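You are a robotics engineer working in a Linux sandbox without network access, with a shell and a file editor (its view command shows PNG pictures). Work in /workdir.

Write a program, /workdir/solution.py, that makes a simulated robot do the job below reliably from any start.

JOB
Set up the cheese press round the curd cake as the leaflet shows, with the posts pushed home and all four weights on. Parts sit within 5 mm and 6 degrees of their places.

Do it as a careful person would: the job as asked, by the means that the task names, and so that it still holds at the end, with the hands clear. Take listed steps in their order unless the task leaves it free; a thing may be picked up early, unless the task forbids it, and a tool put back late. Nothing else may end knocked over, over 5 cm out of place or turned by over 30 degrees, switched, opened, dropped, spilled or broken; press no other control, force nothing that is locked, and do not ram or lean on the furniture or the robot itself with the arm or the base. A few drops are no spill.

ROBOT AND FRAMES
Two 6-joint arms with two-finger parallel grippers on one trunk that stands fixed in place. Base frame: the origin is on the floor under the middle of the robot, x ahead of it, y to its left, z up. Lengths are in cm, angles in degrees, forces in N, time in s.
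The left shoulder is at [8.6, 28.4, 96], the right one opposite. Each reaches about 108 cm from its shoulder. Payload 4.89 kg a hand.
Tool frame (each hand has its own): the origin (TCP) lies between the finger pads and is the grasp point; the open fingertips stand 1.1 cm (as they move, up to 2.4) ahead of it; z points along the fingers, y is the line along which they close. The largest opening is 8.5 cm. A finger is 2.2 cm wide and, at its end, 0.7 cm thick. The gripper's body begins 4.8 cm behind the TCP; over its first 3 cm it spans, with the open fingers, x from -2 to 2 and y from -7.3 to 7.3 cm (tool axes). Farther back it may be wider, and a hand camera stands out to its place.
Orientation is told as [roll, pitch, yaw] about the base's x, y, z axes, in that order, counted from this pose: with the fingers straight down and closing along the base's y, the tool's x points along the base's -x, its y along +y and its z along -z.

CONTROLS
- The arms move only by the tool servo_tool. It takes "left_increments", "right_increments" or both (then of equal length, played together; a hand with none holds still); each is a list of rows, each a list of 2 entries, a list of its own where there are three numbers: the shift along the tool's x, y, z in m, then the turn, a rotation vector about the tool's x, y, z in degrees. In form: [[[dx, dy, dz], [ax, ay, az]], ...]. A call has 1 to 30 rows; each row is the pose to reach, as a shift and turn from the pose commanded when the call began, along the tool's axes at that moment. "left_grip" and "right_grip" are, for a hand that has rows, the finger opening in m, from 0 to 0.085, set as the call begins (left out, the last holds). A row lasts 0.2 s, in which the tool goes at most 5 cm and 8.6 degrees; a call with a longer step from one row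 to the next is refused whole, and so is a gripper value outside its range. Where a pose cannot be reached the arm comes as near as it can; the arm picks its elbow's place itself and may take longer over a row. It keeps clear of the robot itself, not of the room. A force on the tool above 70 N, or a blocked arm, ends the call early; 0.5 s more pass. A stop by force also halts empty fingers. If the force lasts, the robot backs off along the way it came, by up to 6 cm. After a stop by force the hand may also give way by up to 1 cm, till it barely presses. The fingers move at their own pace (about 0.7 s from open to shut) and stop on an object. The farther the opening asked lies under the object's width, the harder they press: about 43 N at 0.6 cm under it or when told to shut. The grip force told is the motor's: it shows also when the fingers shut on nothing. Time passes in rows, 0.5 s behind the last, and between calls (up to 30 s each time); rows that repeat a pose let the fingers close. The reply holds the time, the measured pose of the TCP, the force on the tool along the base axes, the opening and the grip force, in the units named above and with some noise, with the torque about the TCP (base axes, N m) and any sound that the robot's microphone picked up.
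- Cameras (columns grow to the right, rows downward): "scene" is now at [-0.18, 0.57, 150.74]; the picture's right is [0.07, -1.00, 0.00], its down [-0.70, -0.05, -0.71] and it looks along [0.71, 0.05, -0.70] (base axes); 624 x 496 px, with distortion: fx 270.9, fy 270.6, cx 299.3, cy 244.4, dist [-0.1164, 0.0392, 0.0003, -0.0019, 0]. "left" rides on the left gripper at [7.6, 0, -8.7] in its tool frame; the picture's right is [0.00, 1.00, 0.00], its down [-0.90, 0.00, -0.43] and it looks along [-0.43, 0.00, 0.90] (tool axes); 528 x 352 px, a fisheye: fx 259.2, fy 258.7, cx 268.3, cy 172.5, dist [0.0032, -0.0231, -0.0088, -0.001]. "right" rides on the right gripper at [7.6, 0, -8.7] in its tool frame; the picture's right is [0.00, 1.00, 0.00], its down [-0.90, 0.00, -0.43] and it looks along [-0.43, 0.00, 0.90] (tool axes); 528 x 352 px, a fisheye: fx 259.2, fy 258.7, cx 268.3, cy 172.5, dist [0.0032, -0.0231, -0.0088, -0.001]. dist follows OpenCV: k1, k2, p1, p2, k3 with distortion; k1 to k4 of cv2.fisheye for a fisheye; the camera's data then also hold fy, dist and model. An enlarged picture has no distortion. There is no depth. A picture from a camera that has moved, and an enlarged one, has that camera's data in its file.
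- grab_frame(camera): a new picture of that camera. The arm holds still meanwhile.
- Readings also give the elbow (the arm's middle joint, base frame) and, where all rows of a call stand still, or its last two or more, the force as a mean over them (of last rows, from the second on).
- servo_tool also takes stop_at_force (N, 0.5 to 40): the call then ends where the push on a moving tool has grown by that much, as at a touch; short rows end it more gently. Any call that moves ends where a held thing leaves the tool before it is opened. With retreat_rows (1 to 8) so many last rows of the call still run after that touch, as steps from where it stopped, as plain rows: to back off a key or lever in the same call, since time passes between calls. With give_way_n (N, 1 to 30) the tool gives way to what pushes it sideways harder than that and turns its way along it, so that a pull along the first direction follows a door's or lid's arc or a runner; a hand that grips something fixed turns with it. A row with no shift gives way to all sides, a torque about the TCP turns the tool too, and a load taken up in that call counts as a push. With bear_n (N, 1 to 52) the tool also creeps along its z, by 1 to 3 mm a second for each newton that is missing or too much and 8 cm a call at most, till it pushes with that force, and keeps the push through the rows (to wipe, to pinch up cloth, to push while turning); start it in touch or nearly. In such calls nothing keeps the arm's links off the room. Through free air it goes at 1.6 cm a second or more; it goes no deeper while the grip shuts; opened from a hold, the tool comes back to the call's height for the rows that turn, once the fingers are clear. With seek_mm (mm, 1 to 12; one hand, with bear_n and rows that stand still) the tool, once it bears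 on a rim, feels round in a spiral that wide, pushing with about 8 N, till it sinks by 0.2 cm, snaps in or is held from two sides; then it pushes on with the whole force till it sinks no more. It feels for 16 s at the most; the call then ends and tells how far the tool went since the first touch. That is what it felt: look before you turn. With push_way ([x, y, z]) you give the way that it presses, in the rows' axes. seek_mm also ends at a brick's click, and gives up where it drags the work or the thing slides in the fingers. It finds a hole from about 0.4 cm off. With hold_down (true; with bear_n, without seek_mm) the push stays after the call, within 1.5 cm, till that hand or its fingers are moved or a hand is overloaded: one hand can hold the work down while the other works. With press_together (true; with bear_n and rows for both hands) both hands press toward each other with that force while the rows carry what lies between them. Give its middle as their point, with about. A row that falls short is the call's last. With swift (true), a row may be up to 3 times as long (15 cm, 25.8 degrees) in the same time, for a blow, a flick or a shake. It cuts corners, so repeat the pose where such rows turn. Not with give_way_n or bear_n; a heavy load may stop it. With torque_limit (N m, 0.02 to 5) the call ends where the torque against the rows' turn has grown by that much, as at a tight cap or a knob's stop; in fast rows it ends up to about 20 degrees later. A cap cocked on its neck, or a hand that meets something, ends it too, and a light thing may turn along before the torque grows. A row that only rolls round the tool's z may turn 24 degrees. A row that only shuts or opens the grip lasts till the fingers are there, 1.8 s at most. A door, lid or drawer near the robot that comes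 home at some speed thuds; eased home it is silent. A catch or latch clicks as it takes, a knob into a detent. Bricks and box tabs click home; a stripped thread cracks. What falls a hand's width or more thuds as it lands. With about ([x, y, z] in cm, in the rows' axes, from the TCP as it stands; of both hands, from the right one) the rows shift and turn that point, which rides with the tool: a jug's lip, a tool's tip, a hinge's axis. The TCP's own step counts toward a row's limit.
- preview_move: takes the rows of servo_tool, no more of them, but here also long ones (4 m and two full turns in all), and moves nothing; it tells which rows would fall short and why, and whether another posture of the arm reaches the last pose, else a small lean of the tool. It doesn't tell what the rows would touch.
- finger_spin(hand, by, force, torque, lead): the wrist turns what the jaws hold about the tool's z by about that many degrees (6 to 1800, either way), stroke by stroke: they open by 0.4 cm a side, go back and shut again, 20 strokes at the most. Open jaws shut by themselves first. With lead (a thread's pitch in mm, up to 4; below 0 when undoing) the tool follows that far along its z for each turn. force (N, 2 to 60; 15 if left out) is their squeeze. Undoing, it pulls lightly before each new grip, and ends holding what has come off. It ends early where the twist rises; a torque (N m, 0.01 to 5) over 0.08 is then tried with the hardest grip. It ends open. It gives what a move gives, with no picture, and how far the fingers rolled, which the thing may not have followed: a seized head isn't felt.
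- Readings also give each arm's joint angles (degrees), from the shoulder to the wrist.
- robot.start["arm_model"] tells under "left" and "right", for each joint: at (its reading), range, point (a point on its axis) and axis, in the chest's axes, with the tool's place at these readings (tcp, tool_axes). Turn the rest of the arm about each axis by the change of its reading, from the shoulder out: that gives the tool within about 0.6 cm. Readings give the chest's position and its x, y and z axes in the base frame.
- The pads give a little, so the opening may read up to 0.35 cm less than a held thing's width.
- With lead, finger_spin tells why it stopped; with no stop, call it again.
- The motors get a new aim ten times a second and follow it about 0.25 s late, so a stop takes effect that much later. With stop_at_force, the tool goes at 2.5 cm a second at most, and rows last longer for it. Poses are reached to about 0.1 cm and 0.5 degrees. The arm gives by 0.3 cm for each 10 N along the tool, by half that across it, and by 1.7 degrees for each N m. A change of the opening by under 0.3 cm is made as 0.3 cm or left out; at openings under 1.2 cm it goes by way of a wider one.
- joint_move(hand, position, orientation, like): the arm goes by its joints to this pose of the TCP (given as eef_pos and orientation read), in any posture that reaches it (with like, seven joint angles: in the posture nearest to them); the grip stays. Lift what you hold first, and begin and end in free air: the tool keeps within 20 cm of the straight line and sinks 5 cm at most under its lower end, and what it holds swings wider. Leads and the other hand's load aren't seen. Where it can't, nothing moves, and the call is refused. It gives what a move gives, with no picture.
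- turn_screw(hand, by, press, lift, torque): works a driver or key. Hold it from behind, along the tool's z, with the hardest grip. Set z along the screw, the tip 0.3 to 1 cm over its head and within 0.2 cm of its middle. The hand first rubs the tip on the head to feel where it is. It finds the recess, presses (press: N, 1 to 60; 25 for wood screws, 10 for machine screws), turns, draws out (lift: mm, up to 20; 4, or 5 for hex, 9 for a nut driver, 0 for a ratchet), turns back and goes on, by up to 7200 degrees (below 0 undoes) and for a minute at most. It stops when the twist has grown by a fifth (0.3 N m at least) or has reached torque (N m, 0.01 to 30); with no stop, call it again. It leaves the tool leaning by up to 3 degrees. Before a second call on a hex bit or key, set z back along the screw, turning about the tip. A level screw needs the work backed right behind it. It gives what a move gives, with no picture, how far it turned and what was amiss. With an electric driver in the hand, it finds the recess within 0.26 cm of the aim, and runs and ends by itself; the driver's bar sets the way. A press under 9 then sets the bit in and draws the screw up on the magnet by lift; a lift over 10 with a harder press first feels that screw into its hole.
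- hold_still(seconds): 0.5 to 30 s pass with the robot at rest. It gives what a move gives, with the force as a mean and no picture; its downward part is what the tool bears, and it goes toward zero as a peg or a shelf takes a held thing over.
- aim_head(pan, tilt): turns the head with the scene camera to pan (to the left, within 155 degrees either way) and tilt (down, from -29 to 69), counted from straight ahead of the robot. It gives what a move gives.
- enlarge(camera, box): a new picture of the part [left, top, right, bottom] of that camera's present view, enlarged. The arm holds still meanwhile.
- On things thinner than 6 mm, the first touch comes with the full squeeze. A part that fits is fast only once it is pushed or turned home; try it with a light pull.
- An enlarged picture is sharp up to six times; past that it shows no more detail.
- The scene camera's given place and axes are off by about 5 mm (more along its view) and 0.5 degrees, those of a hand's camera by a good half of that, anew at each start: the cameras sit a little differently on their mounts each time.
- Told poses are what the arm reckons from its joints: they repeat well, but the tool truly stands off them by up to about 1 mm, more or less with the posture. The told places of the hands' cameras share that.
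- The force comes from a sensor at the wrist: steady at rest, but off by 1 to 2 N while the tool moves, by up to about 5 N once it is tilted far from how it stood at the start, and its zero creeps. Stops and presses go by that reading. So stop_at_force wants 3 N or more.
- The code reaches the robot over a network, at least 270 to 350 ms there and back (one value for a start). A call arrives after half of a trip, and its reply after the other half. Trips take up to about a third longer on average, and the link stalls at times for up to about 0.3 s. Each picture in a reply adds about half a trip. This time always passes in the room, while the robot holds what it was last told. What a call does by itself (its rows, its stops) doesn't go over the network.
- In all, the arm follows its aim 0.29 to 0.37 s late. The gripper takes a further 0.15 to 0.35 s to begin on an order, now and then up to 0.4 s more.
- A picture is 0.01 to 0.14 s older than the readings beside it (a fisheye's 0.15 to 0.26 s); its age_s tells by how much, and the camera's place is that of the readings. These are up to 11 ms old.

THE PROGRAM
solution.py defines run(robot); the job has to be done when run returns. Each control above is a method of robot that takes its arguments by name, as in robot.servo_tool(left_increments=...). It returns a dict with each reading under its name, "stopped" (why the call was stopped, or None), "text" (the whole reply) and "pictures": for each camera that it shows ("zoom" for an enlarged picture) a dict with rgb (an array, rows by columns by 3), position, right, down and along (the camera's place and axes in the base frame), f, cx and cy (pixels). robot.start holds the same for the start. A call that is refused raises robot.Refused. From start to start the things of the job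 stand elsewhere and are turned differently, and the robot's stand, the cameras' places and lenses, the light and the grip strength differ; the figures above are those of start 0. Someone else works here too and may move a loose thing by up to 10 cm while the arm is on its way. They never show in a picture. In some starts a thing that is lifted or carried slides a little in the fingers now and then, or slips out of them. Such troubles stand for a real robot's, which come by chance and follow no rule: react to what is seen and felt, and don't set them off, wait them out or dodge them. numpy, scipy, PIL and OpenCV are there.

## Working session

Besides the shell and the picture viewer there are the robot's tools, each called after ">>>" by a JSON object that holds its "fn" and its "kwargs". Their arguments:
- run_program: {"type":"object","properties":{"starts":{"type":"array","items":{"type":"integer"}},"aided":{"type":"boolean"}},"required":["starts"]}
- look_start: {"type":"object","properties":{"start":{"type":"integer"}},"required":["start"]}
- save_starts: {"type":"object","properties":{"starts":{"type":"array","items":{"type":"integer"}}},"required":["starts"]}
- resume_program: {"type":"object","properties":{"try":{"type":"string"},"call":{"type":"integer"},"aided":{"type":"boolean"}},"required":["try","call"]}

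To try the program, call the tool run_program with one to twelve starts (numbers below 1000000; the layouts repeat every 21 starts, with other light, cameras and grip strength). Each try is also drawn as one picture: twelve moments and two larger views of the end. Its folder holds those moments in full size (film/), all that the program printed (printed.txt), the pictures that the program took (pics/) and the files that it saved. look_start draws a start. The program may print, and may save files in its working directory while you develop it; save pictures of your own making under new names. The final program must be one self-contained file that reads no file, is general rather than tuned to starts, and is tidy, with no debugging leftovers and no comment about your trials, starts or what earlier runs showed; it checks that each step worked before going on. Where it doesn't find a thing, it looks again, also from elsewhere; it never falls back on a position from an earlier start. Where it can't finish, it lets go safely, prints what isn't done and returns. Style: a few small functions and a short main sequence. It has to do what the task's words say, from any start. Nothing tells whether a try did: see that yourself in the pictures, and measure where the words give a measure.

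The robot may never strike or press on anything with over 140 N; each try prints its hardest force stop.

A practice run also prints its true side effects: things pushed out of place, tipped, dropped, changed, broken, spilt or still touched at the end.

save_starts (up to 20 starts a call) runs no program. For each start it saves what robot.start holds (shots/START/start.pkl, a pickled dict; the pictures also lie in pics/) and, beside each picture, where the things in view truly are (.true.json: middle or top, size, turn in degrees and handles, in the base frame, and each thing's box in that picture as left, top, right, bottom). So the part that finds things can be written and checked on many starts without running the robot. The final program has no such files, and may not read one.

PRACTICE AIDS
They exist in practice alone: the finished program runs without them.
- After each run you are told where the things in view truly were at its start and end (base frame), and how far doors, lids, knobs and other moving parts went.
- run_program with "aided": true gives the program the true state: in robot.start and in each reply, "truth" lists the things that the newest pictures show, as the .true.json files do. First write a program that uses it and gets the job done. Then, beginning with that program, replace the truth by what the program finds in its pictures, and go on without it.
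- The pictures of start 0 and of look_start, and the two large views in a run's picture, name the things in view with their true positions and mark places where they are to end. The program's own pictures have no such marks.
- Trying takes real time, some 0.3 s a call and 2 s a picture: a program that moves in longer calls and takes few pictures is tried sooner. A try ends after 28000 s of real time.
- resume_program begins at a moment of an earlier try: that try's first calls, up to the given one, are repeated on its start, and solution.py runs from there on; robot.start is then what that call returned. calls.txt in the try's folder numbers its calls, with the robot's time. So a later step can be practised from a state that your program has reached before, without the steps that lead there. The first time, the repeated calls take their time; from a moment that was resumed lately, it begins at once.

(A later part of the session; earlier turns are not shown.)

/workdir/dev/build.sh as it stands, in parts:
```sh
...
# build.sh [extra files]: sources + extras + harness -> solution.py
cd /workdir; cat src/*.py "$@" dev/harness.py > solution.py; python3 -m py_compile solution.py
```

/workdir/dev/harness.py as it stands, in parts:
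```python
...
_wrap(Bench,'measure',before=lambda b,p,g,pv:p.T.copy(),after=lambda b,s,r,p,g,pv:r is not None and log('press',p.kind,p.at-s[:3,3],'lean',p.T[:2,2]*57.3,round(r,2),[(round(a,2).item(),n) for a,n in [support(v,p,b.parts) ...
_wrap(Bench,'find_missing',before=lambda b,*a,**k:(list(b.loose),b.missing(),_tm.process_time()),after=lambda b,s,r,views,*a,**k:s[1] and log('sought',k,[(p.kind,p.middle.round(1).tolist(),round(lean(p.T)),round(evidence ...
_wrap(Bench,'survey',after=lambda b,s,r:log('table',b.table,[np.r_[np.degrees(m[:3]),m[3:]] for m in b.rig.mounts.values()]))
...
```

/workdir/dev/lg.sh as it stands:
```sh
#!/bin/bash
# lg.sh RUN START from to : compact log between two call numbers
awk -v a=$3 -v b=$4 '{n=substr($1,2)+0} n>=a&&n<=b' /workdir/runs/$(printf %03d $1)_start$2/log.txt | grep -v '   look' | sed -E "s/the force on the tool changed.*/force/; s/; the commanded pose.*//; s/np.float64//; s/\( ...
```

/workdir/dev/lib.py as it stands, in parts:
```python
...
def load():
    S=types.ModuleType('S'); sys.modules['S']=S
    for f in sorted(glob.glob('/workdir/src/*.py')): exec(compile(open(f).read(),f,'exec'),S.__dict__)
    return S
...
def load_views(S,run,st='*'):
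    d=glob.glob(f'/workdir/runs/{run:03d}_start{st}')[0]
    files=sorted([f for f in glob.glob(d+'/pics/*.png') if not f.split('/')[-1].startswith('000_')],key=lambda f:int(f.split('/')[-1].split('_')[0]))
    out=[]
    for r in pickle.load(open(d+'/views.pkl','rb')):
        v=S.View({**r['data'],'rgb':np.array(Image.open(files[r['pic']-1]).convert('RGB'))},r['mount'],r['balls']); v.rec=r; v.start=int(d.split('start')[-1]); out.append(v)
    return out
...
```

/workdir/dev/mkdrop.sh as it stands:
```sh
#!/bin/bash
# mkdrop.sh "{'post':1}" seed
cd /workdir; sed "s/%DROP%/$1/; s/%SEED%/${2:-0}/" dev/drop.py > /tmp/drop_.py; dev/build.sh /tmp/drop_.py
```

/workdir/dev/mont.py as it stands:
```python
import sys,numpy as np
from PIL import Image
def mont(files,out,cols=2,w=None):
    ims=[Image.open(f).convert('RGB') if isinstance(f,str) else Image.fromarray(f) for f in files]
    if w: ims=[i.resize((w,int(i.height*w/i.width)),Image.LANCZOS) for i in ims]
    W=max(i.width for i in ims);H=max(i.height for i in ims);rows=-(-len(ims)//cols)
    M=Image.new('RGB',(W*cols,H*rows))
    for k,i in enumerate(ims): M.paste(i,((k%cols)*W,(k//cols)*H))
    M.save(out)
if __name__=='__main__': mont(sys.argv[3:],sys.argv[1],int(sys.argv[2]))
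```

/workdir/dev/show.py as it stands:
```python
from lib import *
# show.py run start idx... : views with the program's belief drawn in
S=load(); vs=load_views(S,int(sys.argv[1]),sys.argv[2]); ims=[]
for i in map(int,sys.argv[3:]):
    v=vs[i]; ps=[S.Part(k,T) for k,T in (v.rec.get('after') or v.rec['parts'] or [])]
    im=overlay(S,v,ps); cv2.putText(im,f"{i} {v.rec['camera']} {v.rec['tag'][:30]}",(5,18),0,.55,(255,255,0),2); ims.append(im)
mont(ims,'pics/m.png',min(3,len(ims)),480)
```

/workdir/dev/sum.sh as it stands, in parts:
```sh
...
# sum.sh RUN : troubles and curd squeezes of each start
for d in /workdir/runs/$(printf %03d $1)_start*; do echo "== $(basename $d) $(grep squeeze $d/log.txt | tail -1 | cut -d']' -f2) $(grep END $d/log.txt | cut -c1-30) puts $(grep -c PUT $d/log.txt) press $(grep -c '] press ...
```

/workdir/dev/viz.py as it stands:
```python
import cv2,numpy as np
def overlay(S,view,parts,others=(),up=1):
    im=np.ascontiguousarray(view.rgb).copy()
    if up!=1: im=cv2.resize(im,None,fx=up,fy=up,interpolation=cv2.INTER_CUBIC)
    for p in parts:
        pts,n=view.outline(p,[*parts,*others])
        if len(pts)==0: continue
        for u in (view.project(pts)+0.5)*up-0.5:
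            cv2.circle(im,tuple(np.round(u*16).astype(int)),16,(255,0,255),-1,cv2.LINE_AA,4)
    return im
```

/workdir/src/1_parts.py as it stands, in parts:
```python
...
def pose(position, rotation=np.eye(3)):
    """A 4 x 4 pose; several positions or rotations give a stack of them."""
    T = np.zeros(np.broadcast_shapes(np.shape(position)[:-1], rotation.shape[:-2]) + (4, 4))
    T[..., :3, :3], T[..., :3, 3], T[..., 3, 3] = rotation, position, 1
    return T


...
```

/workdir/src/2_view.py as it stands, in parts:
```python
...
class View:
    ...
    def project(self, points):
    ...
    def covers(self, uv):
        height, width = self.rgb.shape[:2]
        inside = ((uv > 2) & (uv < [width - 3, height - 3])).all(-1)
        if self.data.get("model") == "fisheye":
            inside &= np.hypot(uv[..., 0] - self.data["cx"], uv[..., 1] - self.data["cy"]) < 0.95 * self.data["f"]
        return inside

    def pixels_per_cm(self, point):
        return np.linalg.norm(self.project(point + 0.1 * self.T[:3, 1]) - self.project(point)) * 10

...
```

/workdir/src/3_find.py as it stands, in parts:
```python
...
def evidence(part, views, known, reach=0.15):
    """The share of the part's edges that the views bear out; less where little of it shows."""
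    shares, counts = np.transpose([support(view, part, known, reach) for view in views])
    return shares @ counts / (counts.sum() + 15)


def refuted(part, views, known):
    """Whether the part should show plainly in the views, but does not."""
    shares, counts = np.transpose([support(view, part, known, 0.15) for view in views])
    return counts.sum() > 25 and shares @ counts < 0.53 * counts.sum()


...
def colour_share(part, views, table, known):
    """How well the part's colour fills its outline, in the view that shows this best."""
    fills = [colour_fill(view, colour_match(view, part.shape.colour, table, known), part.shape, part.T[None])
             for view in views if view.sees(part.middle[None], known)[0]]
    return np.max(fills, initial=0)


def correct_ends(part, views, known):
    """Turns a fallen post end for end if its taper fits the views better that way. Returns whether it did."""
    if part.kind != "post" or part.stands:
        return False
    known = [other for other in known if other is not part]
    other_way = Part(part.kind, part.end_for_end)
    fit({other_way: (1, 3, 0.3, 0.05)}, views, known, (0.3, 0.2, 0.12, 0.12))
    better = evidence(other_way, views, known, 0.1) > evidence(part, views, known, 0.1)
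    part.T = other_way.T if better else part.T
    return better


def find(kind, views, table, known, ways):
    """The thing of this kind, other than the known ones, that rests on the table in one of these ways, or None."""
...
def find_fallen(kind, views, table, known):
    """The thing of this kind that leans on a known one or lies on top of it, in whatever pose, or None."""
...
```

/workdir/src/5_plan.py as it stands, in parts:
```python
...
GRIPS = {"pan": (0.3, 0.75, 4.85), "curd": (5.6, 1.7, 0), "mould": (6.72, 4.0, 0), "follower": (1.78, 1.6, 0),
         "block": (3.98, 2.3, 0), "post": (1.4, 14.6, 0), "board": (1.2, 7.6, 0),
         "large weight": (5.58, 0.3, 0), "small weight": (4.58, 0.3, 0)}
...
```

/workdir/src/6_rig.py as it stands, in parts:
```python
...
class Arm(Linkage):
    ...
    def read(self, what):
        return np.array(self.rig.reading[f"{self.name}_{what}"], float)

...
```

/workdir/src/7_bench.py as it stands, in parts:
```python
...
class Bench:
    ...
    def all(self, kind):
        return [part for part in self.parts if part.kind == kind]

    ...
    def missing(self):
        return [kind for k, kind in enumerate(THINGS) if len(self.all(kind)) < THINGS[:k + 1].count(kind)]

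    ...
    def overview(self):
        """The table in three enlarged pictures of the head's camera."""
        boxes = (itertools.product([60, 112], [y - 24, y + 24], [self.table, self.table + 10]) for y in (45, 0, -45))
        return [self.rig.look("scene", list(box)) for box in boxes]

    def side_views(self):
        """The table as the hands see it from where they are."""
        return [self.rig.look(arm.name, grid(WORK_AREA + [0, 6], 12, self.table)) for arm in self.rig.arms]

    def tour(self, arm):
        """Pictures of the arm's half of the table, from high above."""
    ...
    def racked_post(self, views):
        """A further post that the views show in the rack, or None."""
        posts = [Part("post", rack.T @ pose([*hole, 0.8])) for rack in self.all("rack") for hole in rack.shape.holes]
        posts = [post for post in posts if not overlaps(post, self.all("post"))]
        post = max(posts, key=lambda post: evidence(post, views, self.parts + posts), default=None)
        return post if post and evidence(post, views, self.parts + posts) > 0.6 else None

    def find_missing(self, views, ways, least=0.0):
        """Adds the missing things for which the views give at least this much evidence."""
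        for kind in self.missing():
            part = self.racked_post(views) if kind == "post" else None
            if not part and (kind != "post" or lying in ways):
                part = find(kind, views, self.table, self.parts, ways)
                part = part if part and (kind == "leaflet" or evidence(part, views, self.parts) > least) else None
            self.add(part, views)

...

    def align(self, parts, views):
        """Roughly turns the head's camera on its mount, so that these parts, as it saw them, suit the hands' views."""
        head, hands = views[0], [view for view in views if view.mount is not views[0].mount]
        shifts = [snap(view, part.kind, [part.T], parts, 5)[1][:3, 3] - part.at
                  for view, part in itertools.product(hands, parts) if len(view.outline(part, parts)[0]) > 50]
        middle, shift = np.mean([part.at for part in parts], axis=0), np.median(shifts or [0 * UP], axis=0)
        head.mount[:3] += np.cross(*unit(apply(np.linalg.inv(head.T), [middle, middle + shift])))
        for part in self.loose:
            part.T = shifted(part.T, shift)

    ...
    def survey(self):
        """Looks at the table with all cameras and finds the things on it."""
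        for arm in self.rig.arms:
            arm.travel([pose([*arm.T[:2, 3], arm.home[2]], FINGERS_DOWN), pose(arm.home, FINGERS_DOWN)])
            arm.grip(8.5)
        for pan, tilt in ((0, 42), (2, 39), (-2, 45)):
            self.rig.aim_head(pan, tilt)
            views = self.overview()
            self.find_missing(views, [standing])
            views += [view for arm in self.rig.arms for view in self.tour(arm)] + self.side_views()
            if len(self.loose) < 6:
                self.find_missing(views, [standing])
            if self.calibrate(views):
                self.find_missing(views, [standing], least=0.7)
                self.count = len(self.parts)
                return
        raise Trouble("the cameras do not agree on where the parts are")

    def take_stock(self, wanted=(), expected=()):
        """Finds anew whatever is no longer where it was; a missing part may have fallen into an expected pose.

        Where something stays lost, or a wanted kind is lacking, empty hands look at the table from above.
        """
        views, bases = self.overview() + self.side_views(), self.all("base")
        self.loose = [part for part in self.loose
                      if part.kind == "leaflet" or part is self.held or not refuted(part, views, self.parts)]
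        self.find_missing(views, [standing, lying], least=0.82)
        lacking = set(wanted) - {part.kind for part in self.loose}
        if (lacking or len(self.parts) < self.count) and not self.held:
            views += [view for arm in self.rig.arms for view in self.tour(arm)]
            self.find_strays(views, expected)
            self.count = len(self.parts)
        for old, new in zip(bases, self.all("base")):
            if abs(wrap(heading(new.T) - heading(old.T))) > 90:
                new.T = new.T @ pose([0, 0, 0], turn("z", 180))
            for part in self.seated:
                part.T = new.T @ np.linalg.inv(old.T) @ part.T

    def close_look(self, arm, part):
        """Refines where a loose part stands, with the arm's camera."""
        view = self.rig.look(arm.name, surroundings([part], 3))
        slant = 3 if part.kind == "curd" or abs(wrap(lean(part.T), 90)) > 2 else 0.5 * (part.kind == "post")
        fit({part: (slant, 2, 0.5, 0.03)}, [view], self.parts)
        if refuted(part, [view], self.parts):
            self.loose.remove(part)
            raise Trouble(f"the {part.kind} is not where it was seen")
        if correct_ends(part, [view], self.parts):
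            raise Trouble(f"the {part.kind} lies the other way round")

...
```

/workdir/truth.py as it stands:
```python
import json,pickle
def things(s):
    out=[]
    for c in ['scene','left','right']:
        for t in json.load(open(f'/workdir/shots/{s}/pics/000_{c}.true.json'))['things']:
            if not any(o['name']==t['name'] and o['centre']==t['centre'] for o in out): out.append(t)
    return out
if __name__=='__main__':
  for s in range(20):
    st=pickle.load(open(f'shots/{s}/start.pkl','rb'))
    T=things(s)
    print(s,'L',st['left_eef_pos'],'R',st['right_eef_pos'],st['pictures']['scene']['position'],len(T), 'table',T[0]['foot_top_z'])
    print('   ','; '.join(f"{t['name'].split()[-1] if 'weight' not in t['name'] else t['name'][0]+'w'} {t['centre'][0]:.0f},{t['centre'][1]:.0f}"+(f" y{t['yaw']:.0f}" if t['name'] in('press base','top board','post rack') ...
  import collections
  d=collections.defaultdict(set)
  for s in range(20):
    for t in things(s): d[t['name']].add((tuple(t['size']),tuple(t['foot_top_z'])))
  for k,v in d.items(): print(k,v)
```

```bash
cd /workdir && for s in 4 7 9; do echo == $s; grep -E "TROUBLE|sought|LYING|close_look post" runs/038_start$s/log.txt | sed -E 's/np.float64//g; s/MISSING.*//' | grep -v "0.7}" | awk '{n=substr($1,2)+0} n>240&&n<520' | cut -c1-150; done
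```

```text
== 4
[248 557.1] close_look post [-0.    0.01  0.  ] post ev71 err[ 0.14  0.11 -0.05]
[253 566.5] close_look post [-0.01  0.05  0.  ] post ev75 err[ 0.13  0.15 -0.05]
[258 577.3] TROUBLE forced drop post 0.35 [84.21 20.16 81.81]
[260 581.1] TROUBLE dropped
[271 598.7] sought {'least': 0.82} [] 
[299 717.2] sought heights [('post', [85.8, 11.6, 75.4], 90, 0.96)] 
[299 717.2] STEP post [83.14 20.85 75.36] left 82 LYING 90
[304 763.8] close_look post [-0.02 -0.15  0.02] post ev86 err[ 0.04 -0.11 -0.01]
[307 770.5] close_look post [ 0.08 -0.07 -0.02] post ev85 err[ 0.11 -0.18 -0.01]
[344 853.4] close_look post [ 0.02 -0.04  0.  ] post ev68 err[ 0.08  0.03 -0.05]
[347 860.0] close_look post [ 0.02 -0.    0.  ] post ev75 err[ 0.11  0.03 -0.05]
[353 874.2] TROUBLE forced drop post 0.8 [88.88 -0.68 83.18]
[355 877.9] TROUBLE dropped
[367 905.1] sought {'least': 0.82} [('post', [88.8, -1.2, 83.7], 0, 0.91)] 
[371 921.8] close_look post [ 0.16 -0.06 -0.  ] post ev52 err[ 0.04 -0.05  0.07]
[376 931.2] close_look post [-0.02 -0.03 -0.  ] post ev76 err[ 0.02 -0.07  0.06]
[393 957.5] TROUBLE the post does not sit in its place
[408 992.8] close_look post [-0.04 -0.04  0.  ] post ev68 err[-0.18  0.04  0.02]
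[411 999.3] close_look post [ 0.02 -0.02 -0.  ] post ev76 err[-0.18  0.03  0.02]
[468 1093.7] close_look post [-0.03  0.03  0.  ] post ev70 err[ 0.1   0.11 -0.05]
[471 1100.3] close_look post [0.01 0.01 0.  ] post ev73 err[ 0.11  0.12 -0.05]
[510 1173.5] close_look post [-0.04 -0.    0.  ] post ev71 err[ 0.1   0.06 -0.05]
[513 1180.0] close_look post [0.01 0.06 0.  ] post ev75 err[ 0.11  0.12 -0.05]
== 7
[249 566.4] close_look post [-0.    0.04  0.  ] post ev71 err[ 0.01  0.09 -0.31]
[252 572.9] close_look post [0. 0. 0.] post ev71 err[ 0.01  0.09 -0.31]
[255 579.8] TROUBLE forced drop post 0.8 [77.24 27.76 82.75]
[257 583.6] TROUBLE dropped
[269 608.8] sought {'least': 0.82} [] 
[297 725.3] sought heights [('post', [75.4, 27.0, 78.0], 67, 0.93)] 
[297 725.3] STEP post [66.54 26.57 74.26] left 75 LYING 67
[302 771.5] close_look post [-0.02 -0.06 -0.  ] post ev61 err[-0.17 -0.03 -0.28]
[305 778.1] TROUBLE the post lies the other way round
[305 778.1] close_look post [17.64  0.87  7.42] post ev81 err[-0.22  0.   -0.28]
[317 804.7] STEP post [84.15 27.38 81.67] right 75 LYING 112
[322 825.2] close_look post [0.02 0.   0.03] post ev85 err[-0.18 -0.05 -0.28]
[327 834.6] TROUBLE the post lies the other way round
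[327 834.6] close_look post [-17.24  -0.82  -7.38] post ev87 err[ 0.26 -0.01 -0.23]
[339 860.0] STEP post [66.94 26.57 74.33] left 68 LYING 67
[344 880.8] close_look post [-0.21  0.05  0.25] post ev45 err[ 0.15  0.09 -0.23]
[348 888.9] TROUBLE the post is not where it was seen
[348 888.9] close_look post [ 0.08  0.03 -0.02] post ev42 err[ 0.22  0.09 -0.23]
[360 915.6] sought {'least': 0.82} [] 
[388 1033.4] sought heights [('post', [75.4, 27.0, 78.0], 67, 0.94)] 
[388 1033.4] STEP post [66.57 26.59 74.24] left 75 LYING 67
[393 1079.8] close_look post [ 0.06 -0.17 -0.03] post ev62 err[-0.08 -0.06 -0.27]
[396 1086.4] close_look post [-0.14  0.13  0.11] post ev80 err[-0.16 -0.02 -0.27]
[439 1178.3] close_look post [0.   0.05 0.  ] post ev71 err[-0.02  0.04 -0.31]
[442 1184.9] close_look post [0.01 0.   0.  ] post ev70 err[-0.01  0.05 -0.31]
[445 1193.3] TROUBLE forced drop post 0.35 [80.   11.83 85.71]
[447 1197.1] TROUBLE dropped
[458 1219.5] sought {'least': 0.82} [('post', [60.2, 13.5, 74.5], 90, 0.94)] 
[458 1219.5] STEP post [65.25 21.69 74.49] right 75 LYING 90
[462 1239.3] close_look post [0.15 0.02 0.  ] post ev87 err[ 0.02 -0.04 -0.23]
[467 1248.7] close_look post [-0.01  0.06 -0.  ] post ev86 err[ 0.02  0.01 -0.23]
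[507 1339.3] close_look post [-0.01  0.03  0.  ] post ev70 err[-0.03  0.06 -0.31]
[510 1345.8] close_look post [0.01 0.02 0.  ] post ev73 err[-0.02  0.08 -0.31]
== 9
[246 506.1] TROUBLE forced drop post 0.65 [82.5  18.99 82.  ]
[248 509.8] TROUBLE dropped
[259 527.2] sought {'least': 0.82} [] 
[287 638.7] sought heights [('post', [59.3, 24.1, 73.8], 90, 0.62)] 
[292 683.9] close_look post [0.03 0.05 0.  ] post ev68 err[ 0.1   0.06 -0.  ]
[294 688.9] close_look post [-0.02  0.04  0.  ] post ev67 err[ 0.08  0.1  -0.  ]
[330 765.7] close_look post [-0.05  0.06  0.  ] post ev68 err[ 0.04 -0.01 -0.  ]
[333 772.1] close_look post [-0.02  0.02 -0.  ] post ev75 err[ 0.02  0.01 -0.01]
[336 781.0] TROUBLE forced drop post 0.35 [87.83 24.92 82.52]
[338 784.6] TROUBLE dropped
[349 802.0] sought {'least': 0.82} [('post', [87.9, 24.8, 83.7], 0, 0.9)] 
[354 824.3] close_look post [ 0.01  0.06 -0.  ] post ev67 err[ 0.07 -0.   -0.01]
[358 832.1] close_look post [-0.01  0.    0.  ] post ev68 err[ 0.06 -0.   -0.  ]
[397 913.9] TROUBLE the post is not where it was seen
[397 913.9] close_look post [-0.09  0.03  0.  ] post ev32 err[ 0.55  0.22 -0.64]
[408 931.7] sought {'least': 0.82} [('post', [87.8, 24.7, 83.8], 0, 0.91)] 
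[412 948.4] TROUBLE the post is not where it was seen
[412 948.4] close_look post [-0.04  0.03  0.  ] post ev33 err[ 0.46  0.17 -0.55]
[423 966.4] sought {'least': 0.82} [('post', [87.9, 24.8, 83.7], 0, 0.9)] 
[427 981.8] TROUBLE the post is not where it was seen
[427 981.8] close_look post [-0.1   0.03  0.  ] post ev30 err[ 0.52  0.21 -0.63]
[438 999.5] sought {'least': 0.82} [('post', [87.8, 24.7, 83.8], 0, 0.9)] 
[442 1016.1] TROUBLE the post is not where it was seen
[442 1016.1] close_look post [-0.07  0.02  0.  ] post ev33 err[ 0.43  0.17 -0.55]
[453 1034.1] sought {'least': 0.82} [('post', [87.9, 24.8, 83.7], 0, 0.91)] 
[457 1049.5] TROUBLE the post is not where it was seen
[457 1049.5] close_look post [-0.08  0.04  0.  ] post ev30 err[ 0.53  0.21 -0.61]
[468 1067.5] sought {'least': 0.82} [('post', [87.9, 24.8, 83.7], 0, 0.89)] 
[472 1083.4] TROUBLE the post is not where it was seen
[472 1083.4] close_look post [-0.12  0.01  0.  ] post ev29 err[ 0.49  0.19 -0.62]
[473 1087.9] TROUBLE the post could not be put in its place
```

```bash
cd /workdir && grep -h "close_look post" runs/035_*/log.txt | grep -o "ev[0-9]*" | sort | uniq -c | tr '\n' ' '; echo; dev/lg.sh 38 4 376 393 210 | grep -v "^\[[0-9]* [0-9.]*\] \. l [0-9] "; grep -n "look" runs/038_start7/log.txt | awk -F'[][ ]+' '$2>=300 && $2<=400' | grep "   look.*close" | cut -c1-60
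```

```text
      2 ev57       3 ev62       1 ev63       4 ev65       2 ev67       6 ev68       5 ev70       9 ev71       2 ev73       8 ev75       2 ev76       1 ev77       1 ev81       1 ev83       1 ev86 
[376 931.2] close_look post [-0.02 -0.03 -0. ] post ev76 err[ 0.02 -0.07 0.06]
[377 934.6] . r 3 [88.28, -1.03, 91.27] [-0.2, 39.0, 161.8] F [-0.68, -2.14, 1.15] gap 1.4 39.3 {g: 0.0069} 
[378 937.3] . r 9 [88.24, -1.05, 98.25] [-0.2, 39.0, 161.8] F [-1.1, -1.7, 0.1] gap 1.4 38.7 
[378 937.3] PUT Seat [ 84.89 -13.35 75.05]
[379 939.9] . r 8 [84.27, -13.07, 99.26] [-0.2, 39.0, 158.5] F [-1.3, -1.8, 0.7] gap 1.4 38.4 
[382 939.9] press post [ 0.1 0.11 -0.07] lean [-0.13 -0.05] 0.88 [(1.0, 33), (1.0, 48), (1.0, 29)] post ev86 err[-0.02 0.01 -0.01] off [ 4.8 -6.79]
[383 944.0] . r 5 [84.21, -13.15, 95.26] [-0.2, 39.0, 158.5] F [-1.6, -1.5, 0.7] gap 1.4 38.8 
[386 944.0] press post [ 0.12 0.07 -0.16] lean [-0.08 0.01] 0.86 [(1.0, 20), (1.0, 48), (1.0, 23)] post ev86 err[ 0.05 -0. -0.1 ] off [ 4.76 -6.91]
[387 947.3] . r 2 [84.11, -13.16, 95.31] [-0.2, 39.0, 158.5] F [-1.1, -1.8, 0.8] gap 1.4 39.1 
[388 952.9] . r 21 [84.17, -13.17, 92.41] [-0.2, 39.1, 158.5] F [-1.0, -2.2, 1.9] gap 1.4 38.6 {'saf': 4} ["stopped in row 21 : force
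[389 954.7] . r 3 [84.17, -13.17, 92.42] [-0.2, 39.1, 158.5] F [-1.2, -2.21, 1.53] gap 2.46 0.0 {g: 0.024} 
[390 957.5] . r 9 [84.16, -13.1, 99.39] [-0.2, 39.0, 158.5] F [-1.6, -1.8, 0.5] gap 2.46 0.2 
[393 957.5] press post [-0.56 0.14 0.07] lean [ 1.69 -0.31] 0.86 [(1.0, 50), (0.89, 97), (0.97, 34)] post ev86 err[-0.22 0.05 0.02] off [ 4.19 -6.8 ]
[393 957.5] TROUBLE the post does not sit in its place
343:[302 771.5]    look 109 left close_look<approach 311
347:[305 778.1]    look 110 left close_look<take 274
367:[322 825.2]    look 116 right close_look<approach 294
373:[327 834.6]    look 117 right close_look<take 257
393:[344 880.8]    look 123 left close_look<approach 340
398:[348 888.9]    look 124 left close_look<take 271
448:[393 1079.8]    look 136 left close_look<approach 310
452:[396 1086.4]    look 137 left close_look<take 273
```

```bash
cd /workdir && python3 dev/show.py 38 7 109 110 116 117 123 124
```

```text
(no output)
```

View /workdir/pics/m.png

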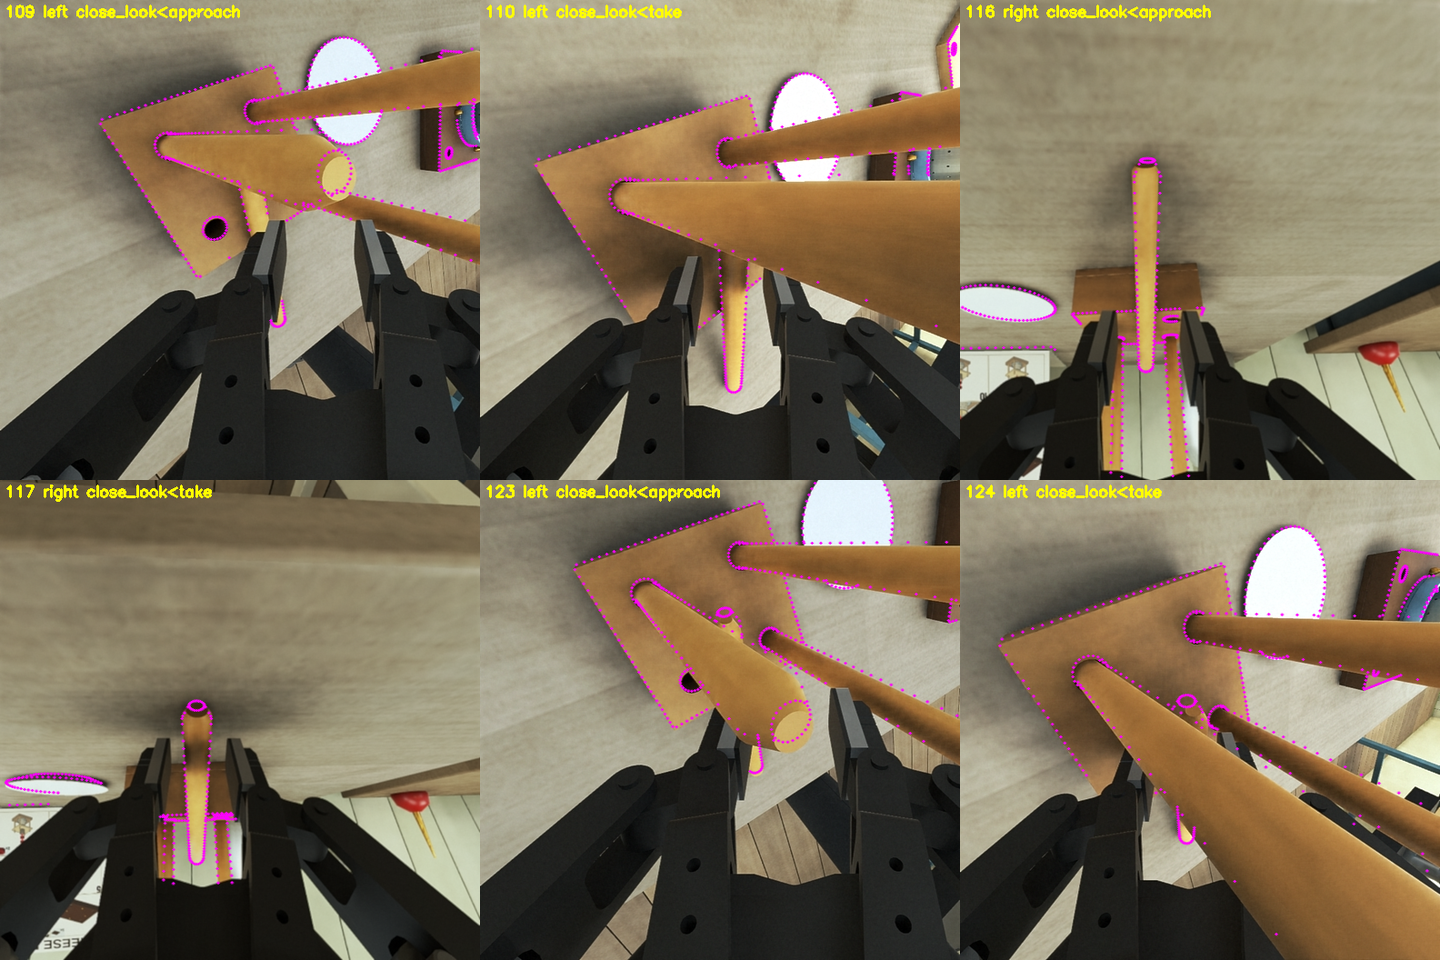

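```bash
cd /workdir && python3 - <<'E'
def sub(f,a,b,n=1):
    s=open(f).read(); assert s.count(a)>=1,(f,a); open(f,'w').write(s.replace(a,b,n))
f='src/3_find.py'
sub(f,'def correct_ends(part, views, known):','def correct_ends(part, views, known, margin=0.0):')
sub(f,'> evidence(part, views, known, 0.1)\n','> evidence(part, views, known, 0.1) + margin\n')
f='src/7_bench.py'
sub(f,'correct_ends(part, [view], self.parts)','correct_ends(part, [view], self.parts, 0.06)')
s=open(f).read()
a=s.index('    def find_missing('); b=s.index('    def align(')
s=s[:a]+'''    def find_standing(self, views, least=0.0):
        """Adds the missing things that stand upright and for which the views give at least this much evidence."""
        for kind in self.missing():
            part = self.racked_post(views) if kind == "post" else find(kind, views, self.table, self.parts, [standing])
            if part and (kind in ("leaflet", "post") or evidence(part, views, self.parts) > least):
                self.loose.append(part)

    def find_strays(self, views, expected):
        """Adds the missing things however they rest; one may have fallen into an expected pose."""
        for kind in self.missing():
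            parts = [part for part in expected if part.kind == kind and evidence(part, views, self.parts) > 0.7
                     and colour_share(part, views, self.table, self.loose) > 0.3]
            racked = kind == "post" and self.racked_post(views)
            parts += filter(None, [racked or find(kind, views, self.table, self.parts, [standing, lying]),
                                   not racked and kind in GRIPS and find_fallen(kind, views, self.table, self.parts)])
            if parts:
                self.loose.append(max(parts, key=lambda part: evidence(part, views, self.parts)))
                correct_ends(self.loose[-1], views, self.parts)

'''+s[b:]
s=s.replace('self.find_missing(views, [standing])','self.find_standing(views)').replace('self.find_missing(views, [standing], least=0.7)','self.find_standing(views, least=0.7)')
a=s.index('    def take_stock('); b=s.index('        for old, new in zip(bases')
s=s[:a]+'''    def take_stock(self, wanted=(), expected=()):
        """Finds anew whatever is no longer where it was.

        Where something is gone, or a wanted kind is lacking, empty hands look at the table from above as well.
        """
        views, bases = self.overview() + self.side_views(), self.all("base")
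        self.loose = [part for part in self.loose
                      if part.kind == "leaflet" or part is self.held or not refuted(part, views, self.parts)]
        lacking = set(wanted) - {part.kind for part in self.loose}
        if (lacking or len(self.parts) < self.count) and not self.held:
            self.find_strays(views + [view for arm in self.rig.arms for view in self.tour(arm)], expected)
            self.count = len(self.parts)
        else:
            self.find_standing(views, least=0.8)
            self.count = max(self.count, len(self.parts))
'''+s[b:]
open(f,'w').write(s)
s=open('dev/harness.py').read().replace("'find_missing'","'find_standing'"); open('dev/harness.py','w').write(s)
E
grep -n "find_missing" src/*.py dev/*.py; dev/mkdrop.sh "{'pan':1,'mould':1,'follower':1,'block':1,'post':1,'board':1,'small weight':1}" 2
```

```text
(no output)
```

>>> {"fn": "run_program", "kwargs": {"starts": [5,11,14,16], "aided": true}}

```text
start 5: the program ran to its end; ended at 1348 s after 438 calls; force stops 0; side effects: none; picture: runs/039_start5/film.png
truly, at the start (base frame, cm): press base middle [86.1, -6.7, 76.0], turned -88.0 degrees; whey pan middle [75.0, 13.1, 75.0], turned -85.0 degrees; curd cake middle [103.5, 11.6, 76.5], turned 19.0 degrees; cheese mould middle [71.3, 26.9, 77.7], turned -95.0 degrees; follower middle [71.1, -5.8, 75.8], turned -127.0 degrees; pusher block middle [100.0, -12.8, 76.5], turned -139.0 degrees; top board middle [93.8, -26.0, 80.1], turned 177.0 degrees; large weight middle [77.3, -29.8, 75.4], turned -24.0 degrees; large weight middle [91.3, -47.8, 75.4], turned -3.0 degrees; small weight middle [73.2, -15.2, 75.0], turned 139.0 degrees; small weight middle [82.6, -40.4, 75.0], turned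 111.0 degrees; press post middle [84.4, 41.8, 84.4], turned -113.0 degrees; press post middle [90.0, 39.5, 84.4], turned -113.0 degrees; press post middle [82.1, 36.3, 84.4], turned -113.0 degrees; press post middle [87.6, 33.9, 84.4], turned -113.0 degrees
truly, at the end (base frame, cm): press base middle [86.1, -6.7, 76.0], turned -88.0 degrees; whey pan middle [86.1, -6.7, 78.2], turned -126.0 degrees; curd cake middle [86.2, -6.7, 80.4], turned 10.0 degrees; cheese mould middle [69.5, 27.2, 77.4], turned -147.0 degrees; follower middle [71.1, -5.8, 75.8], turned -127.0 degrees; pusher block middle [100.0, -12.8, 76.5], turned -139.0 degrees; top board middle [93.8, -26.0, 80.1], turned 177.0 degrees; large weight middle [77.3, -29.8, 75.4], turned -24.0 degrees; large weight middle [91.3, -47.8, 75.4], turned -3.0 degrees; small weight middle [73.2, -15.2, 75.0], turned 139.0 degrees; small weight middle [82.6, -40.4, 75.0], turned 111.0 degrees; press post middle [84.4, 41.8, 84.4], turned -113.0 degrees; press post middle [90.0, 39.5, 84.4], turned -113.0 degrees; press post middle [82.1, 36.3, 84.4], turned -113.0 degrees; press post middle [87.6, 33.9, 84.4], turned -113.0 degrees
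Trouble with the pan: dropped.
Trouble with the mould: dropped.
Trouble with the mould: the mould is not where it was seen.
Trouble with the mould: the mould is not where it was seen.
Trouble with the mould: the mould is not where it was seen.
Trouble with the mould: the mould is not where it was seen.
Trouble with the mould: the mould is not where it was seen.
Stopped: the mould could not be put in its place.
Not done: mould, follower, block, post, post, post, post, board, large weight, large weight, small weight, small weight.

start 11: the program ran to its end; ended at 1443 s after 500 calls; force stops 0; side effects: none; picture: runs/039_start11/film.png
truly, at the start (base frame, cm): press base middle [81.0, -5.0, 76.0], turned -90.0 degrees; whey pan middle [66.0, 2.7, 75.0], turned -12.0 degrees; curd cake middle [94.4, 11.7, 76.5], turned -52.0 degrees; cheese mould middle [68.6, 28.7, 77.7], turned -59.0 degrees; follower middle [96.4, -9.7, 75.8], turned 139.0 degrees; pusher block middle [70.0, -41.8, 76.5], turned -65.0 degrees; top board middle [94.4, -29.1, 80.1], turned 90.0 degrees; large weight middle [73.4, -25.5, 75.4], turned 115.0 degrees; large weight middle [80.3, -39.7, 75.4], turned 162.0 degrees; small weight middle [96.8, -46.0, 75.0], turned 144.0 degrees; small weight middle [82.5, -29.2, 75.0], turned -3.0 degrees; press post middle [82.4, 38.3, 84.4], turned -71.0 degrees; press post middle [88.0, 40.3, 84.4], turned -71.0 degrees; press post middle [84.3, 32.6, 84.4], turned -71.0 degrees; press post middle [90.0, 34.6, 84.4], turned -71.0 degrees
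truly, at the end (base frame, cm): press base middle [81.0, -5.0, 76.0], turned -90.0 degrees; whey pan middle [81.0, -5.0, 78.2], turned -37.0 degrees; curd cake middle [81.0, -5.1, 80.4], turned -64.0 degrees; cheese mould middle [81.0, -5.0, 81.3], turned -20.0 degrees; follower middle [91.9, -10.0, 75.7], turned 2.0 degrees; pusher block middle [70.0, -41.8, 76.5], turned -65.0 degrees; top board middle [94.4, -29.1, 80.1], turned 90.0 degrees; large weight middle [73.4, -25.5, 75.4], turned 115.0 degrees; large weight middle [80.3, -39.7, 75.4], turned 162.0 degrees; small weight middle [96.8, -46.0, 75.0], turned 144.0 degrees; small weight middle [82.5, -29.2, 75.0], turned -3.0 degrees; press post middle [82.4, 38.3, 84.4], turned -71.0 degrees; press post middle [88.0, 40.3, 84.4], turned -71.0 degrees; press post middle [84.3, 32.6, 84.4], turned -71.0 degrees; press post middle [90.0, 34.6, 84.4], turned -71.0 degrees
Trouble with the pan: dropped.
Trouble with the mould: dropped.
Trouble with the follower: dropped.
Trouble with the follower: the follower was not found.
Trouble with the follower: the follower was not found.
Trouble with the follower: the follower is not where it was seen.
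Trouble with the follower: the follower was not found.
Trouble with the follower: the follower was not found.
Stopped: the follower could not be put in its place.
Not done: follower, block, post, post, post, post, board, large weight, large weight, small weight, small weight.

start 14: the program ran to its end; ended at 1348 s after 435 calls; force stops 0; side effects: none; picture: runs/039_start14/film.png
truly, at the start (base frame, cm): press base middle [91.6, -14.0, 76.0], turned -133.0 degrees; whey pan middle [71.3, 26.0, 75.0], turned -69.0 degrees; curd cake middle [88.8, 11.7, 76.9], turned -41.0 degrees; cheese mould middle [101.9, 22.0, 77.7], turned 105.0 degrees; follower middle [71.0, 6.6, 75.8], turned -12.0 degrees; pusher block middle [72.8, -8.8, 76.5], turned 34.0 degrees; top board middle [89.5, -38.0, 80.1], turned 12.0 degrees; large weight middle [72.6, -24.3, 75.4], turned -61.0 degrees; large weight middle [68.7, -37.3, 75.4], turned -145.0 degrees; small weight middle [90.9, -58.3, 75.0], turned -8.0 degrees; small weight middle [70.5, -52.7, 75.0], turned -48.0 degrees; press post middle [84.0, 32.0, 84.4], turned -90.0 degrees; press post middle [90.0, 32.0, 84.4], turned -90.0 degrees; press post middle [84.0, 26.0, 84.4], turned -90.0 degrees; press post middle [90.0, 26.0, 84.4], turned -90.0 degrees; curd saucer middle [82.8, 7.9, 74.3], turned -86.0 degrees
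truly, at the end (base frame, cm): press base middle [91.6, -14.0, 76.0], turned -133.0 degrees; whey pan middle [91.6, -13.9, 78.2], turned -89.0 degrees; curd cake middle [91.6, -13.9, 80.4], turned -54.0 degrees; cheese mould middle [75.3, -8.4, 77.4], turned 100.0 degrees; follower middle [71.0, 6.6, 75.8], turned -12.0 degrees; pusher block middle [69.9, -9.8, 76.5], turned 33.0 degrees; top board middle [89.5, -38.0, 80.1], turned 12.0 degrees; large weight middle [72.6, -24.3, 75.4], turned -61.0 degrees; large weight middle [68.7, -37.3, 75.4], turned -145.0 degrees; small weight middle [90.9, -58.3, 75.0], turned -8.0 degrees; small weight middle [70.5, -52.7, 75.0], turned -48.0 degrees; press post middle [84.0, 32.0, 84.4], turned -90.0 degrees; press post middle [90.0, 32.0, 84.4], turned -90.0 degrees; press post middle [84.0, 26.0, 84.4], turned -90.0 degrees; press post middle [90.0, 26.0, 84.4], turned -90.0 degrees
Trouble with the pan: dropped.
Trouble with the mould: dropped.
Trouble with the mould: the mould is not where it was seen.
Trouble with the mould: the mould is not where it was seen.
Trouble with the mould: the mould is not where it was seen.
Trouble with the mould: the mould is not where it was seen.
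Trouble with the mould: the mould is not where it was seen.
Stopped: the mould could not be put in its place.
Not done: mould, follower, block, post, post, post, post, board, large weight, large weight, small weight, small weight.

start 16: the program ran to its end; ended at 803 s after 282 calls; force stops 0; side effects: press mould on the floor; picture: runs/039_start16/film.png
truly, at the start (base frame, cm): press base middle [87.0, -3.4, 76.0], turned 102.0 degrees; whey pan middle [68.8, 12.6, 75.0], turned -105.0 degrees; curd cake middle [80.3, 12.2, 76.9], turned -65.0 degrees; cheese mould middle [72.9, 32.7, 77.7], turned 44.0 degrees; follower middle [66.0, 0.0, 75.8], turned -102.0 degrees; pusher block middle [71.8, -10.1, 76.5], turned -23.0 degrees; top board middle [93.9, -25.5, 80.1], turned 2.0 degrees; large weight middle [74.6, -30.1, 75.4], turned 0.0 degrees; large weight middle [62.5, -32.6, 75.4], turned -39.0 degrees; small weight middle [70.7, -18.3, 75.0], turned 156.0 degrees; small weight middle [94.6, -39.8, 75.0], turned -107.0 degrees; press post middle [95.8, 35.3, 84.4], turned -104.0 degrees; press post middle [101.6, 33.8, 84.4], turned -104.0 degrees; press post middle [94.4, 29.5, 84.4], turned -104.0 degrees; press post middle [100.2, 28.0, 84.4], turned -104.0 degrees; curd saucer middle [86.0, 17.0, 74.3], turned -90.0 degrees
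truly, at the end (base frame, cm): press base middle [87.0, -3.4, 76.0], turned 102.0 degrees; whey pan middle [87.1, -3.5, 78.2], turned -110.0 degrees; curd cake middle [87.0, -3.4, 80.4], turned -78.0 degrees; cheese mould middle [22.1, 18.2, 3.3], turned -28.0 degrees; follower middle [66.0, 0.0, 75.8], turned -102.0 degrees; pusher block middle [71.8, -10.1, 76.5], turned -23.0 degrees; top board middle [93.9, -25.5, 80.1], turned 2.0 degrees; large weight middle [74.6, -30.1, 75.4], turned 0.0 degrees; large weight middle [62.5, -32.6, 75.4], turned -39.0 degrees; small weight middle [70.7, -18.3, 75.0], turned 156.0 degrees; small weight middle [94.6, -39.8, 75.0], turned -107.0 degrees; press post middle [95.8, 35.3, 84.4], turned -104.0 degrees; press post middle [101.6, 33.8, 84.4], turned -104.0 degrees; press post middle [94.4, 29.5, 84.4], turned -104.0 degrees; press post middle [100.2, 28.0, 84.4], turned -104.0 degrees
Trouble with the pan: dropped.
Trouble with the mould: dropped.
Trouble with the mould: no way was found to bring the mould.
Trouble with the mould: no way was found to bring the mould.
Trouble with the mould: no way was found to bring the mould.
Trouble with the mould: no way was found to bring the mould.
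Trouble with the mould: no way was found to bring the mould.
Stopped: the mould could not be put in its place.
Not done: mould, follower, block, post, post, post, post, board, large weight, large weight, small weight, small weight.
```

```bash
cd /workdir; for s in 5 14 11; do echo == $s; grep -E "TROUBLE|sought|LYING|close_look (mould|follower)" runs/039_start$s/log.txt | sed -E 's/np.float64//g; s/MISSING.*//' | grep -v "0.7}" | awk '{n=substr($1,2)+0} n>170' | cut -c1-150 | head -14; grep "look.*close_look" runs/039_start$s/log.txt | tail -5 | awk '{printf $4" "}'; done
```

```text
== 5
[193 492.8] close_look mould [ 0.02 -0.1  -0.04] mould ev93 err[ 0.16  0.08 -0.16]
[197 500.8] close_look mould [-0.04 -0.06 -0.03] mould ev85 err[ 0.12  0.02 -0.19]
[201 510.4] TROUBLE forced drop mould 0.2 [74.41 20.22 81.84]
[203 514.1] TROUBLE dropped
[243 638.1] sought heights [('mould', [56.6, -50.5, 77.0], 90, 0.59)] 
[243 638.1] STEP mould [ 56.58 -54.3   77.03] right 53 LYING 90
[248 680.5] TROUBLE the mould is not where it was seen
[248 680.5] close_look mould [-0.09  0.04 -0.  ] mould ev30 err[-12.97 -77.7   -0.37]
[288 799.8] sought heights [('mould', [56.7, -50.5, 77.0], 90, 0.58)] 
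[288 799.8] STEP mould [ 56.66 -54.28  77.02] right 53 LYING 90
[293 842.3] TROUBLE the mould is not where it was seen
[293 842.3] close_look mould [ 0.    0.09 -0.  ] mould ev30 err[-12.73 -77.64  -0.38]
[333 961.6] sought heights [('mould', [56.6, -50.5, 77.1], 90, 0.57)] 
[333 961.6] STEP mould [ 56.71 -54.22  77.13] right 39 LYING 90
74 86 98 110 122 == 14
[190 492.4] close_look mould [-0.06 -0.13 -0.03] mould ev93 err[ 0.09 -0.04 -0.12]
[193 499.1] close_look mould [ 0.03 -0.05  0.02] mould ev91 err[ 0.12 -0.09 -0.1 ]
[198 510.6] TROUBLE forced drop mould 0.8 [98.46  8.   88.6 ]
[200 515.0] TROUBLE dropped
[240 639.2] sought heights [('mould', [52.5, -50.8, 77.1], 90, 0.57)] 
[240 639.2] STEP mould [ 52.41 -54.54  77.09] right 53 LYING 90
[245 681.8] TROUBLE the mould is not where it was seen
[245 681.8] close_look mould [-0.05 -0.   -0.  ] mould ev44 err[-22.78 -42.39  -0.31]
[285 801.1] sought heights [('mould', [100.4, -72.8, 77.2], 90, 0.55)] 
[285 801.1] STEP mould [102.7  -69.81  77.24] right 39 LYING 90
[289 840.7] TROUBLE the mould is not where it was seen
[289 840.7] close_look mould [ 0.05 -0.14  0.  ] mould ev21 err[ 25.11 -64.49  -0.16]
[328 955.5] sought heights [('mould', [52.5, -58.3, 77.2], 90, 0.59)] 
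[328 955.5] STEP mould [ 52.57 -62.05  77.24] right 39 LYING 90
74 86 98 110 122 == 11
[194 480.4] close_look mould [ 0.06 -0.03 -0.04] mould ev93 err[ 0.05  0.05 -0.05]
[198 488.4] close_look mould [ 0.04 -0.04 -0.03] mould ev92 err[ 0.09  0.01 -0.07]
[203 500.3] TROUBLE forced drop mould 0.5 [74.82 11.97 83.05]
[205 504.1] TROUBLE dropped
[245 628.4] sought heights [('mould', [62.9, -0.5, 77.6], 0, 0.92)] 
[250 651.1] close_look mould [ 0.03 -0.08 -0.03] mould ev91 err[ 0.14  0.01 -0.12]
[253 657.8] close_look mould [-0.01 -0.02  0.01] mould ev90 err[ 0.13 -0.01 -0.11]
[294 744.8] close_look follower [-0.   -0.05  0.  ] follower ev83 err[ 0.08  0.09 -0.06]
[297 751.2] close_look follower [0.01 0.   0.  ] follower ev75 err[ 0.08  0.09 -0.05]
[300 759.2] TROUBLE forced drop follower 0.5 [88.74 -7.28 85.42]
[302 763.5] TROUBLE dropped
[342 888.0] sought heights [] 
[342 888.0] TROUBLE the follower was not found
[377 1009.3] sought heights [] 
74 75 90 91 125 
```

```bash
cd /workdir && python3 - <<'E'
import sys; sys.path.insert(0,'dev')
from lib import *
S=load(); ims=[]
for st,kind,idx in ((5,'cheese mould',range(63,74)),(14,'cheese mould',range(63,74)),(11,'follower',range(92,103))):
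    vs=load_views(S,39,st); row=[]
    T=[t for i in idx for t in vs[i].rec['truth'] if t['name']==kind]; c=np.array(T[-1]['centre']); print(st,T[-1]['centre'],T[-1]['tilt'],T[-1]['yaw'])
    for i in idx:
        v=vs[i]; u=v.project(c)
        if not v.covers(u) or len(row)>=6: continue
        up=12/v.pixels_per_cm(c); M=np.array([[up,0,110-u[0]*up],[0,up,110-u[1]*up]])
        im=cv2.warpAffine(v.rgb,M,(220,220),flags=cv2.INTER_CUBIC); cv2.putText(im,f"{st} {i}",(3,15),0,.5,(255,255,0),1); row.append(im)
    ims+=row+[row[0]*0]*(6-len(row))
mont(ims,'pics/m.png',6)
E
```

```text
5 [69.5, 27.2, 77.4] 90 -147.0
14 [75.3, -8.4, 77.4] 90 100.0
11 [91.9, -10.0, 75.7] 133 2.0
```

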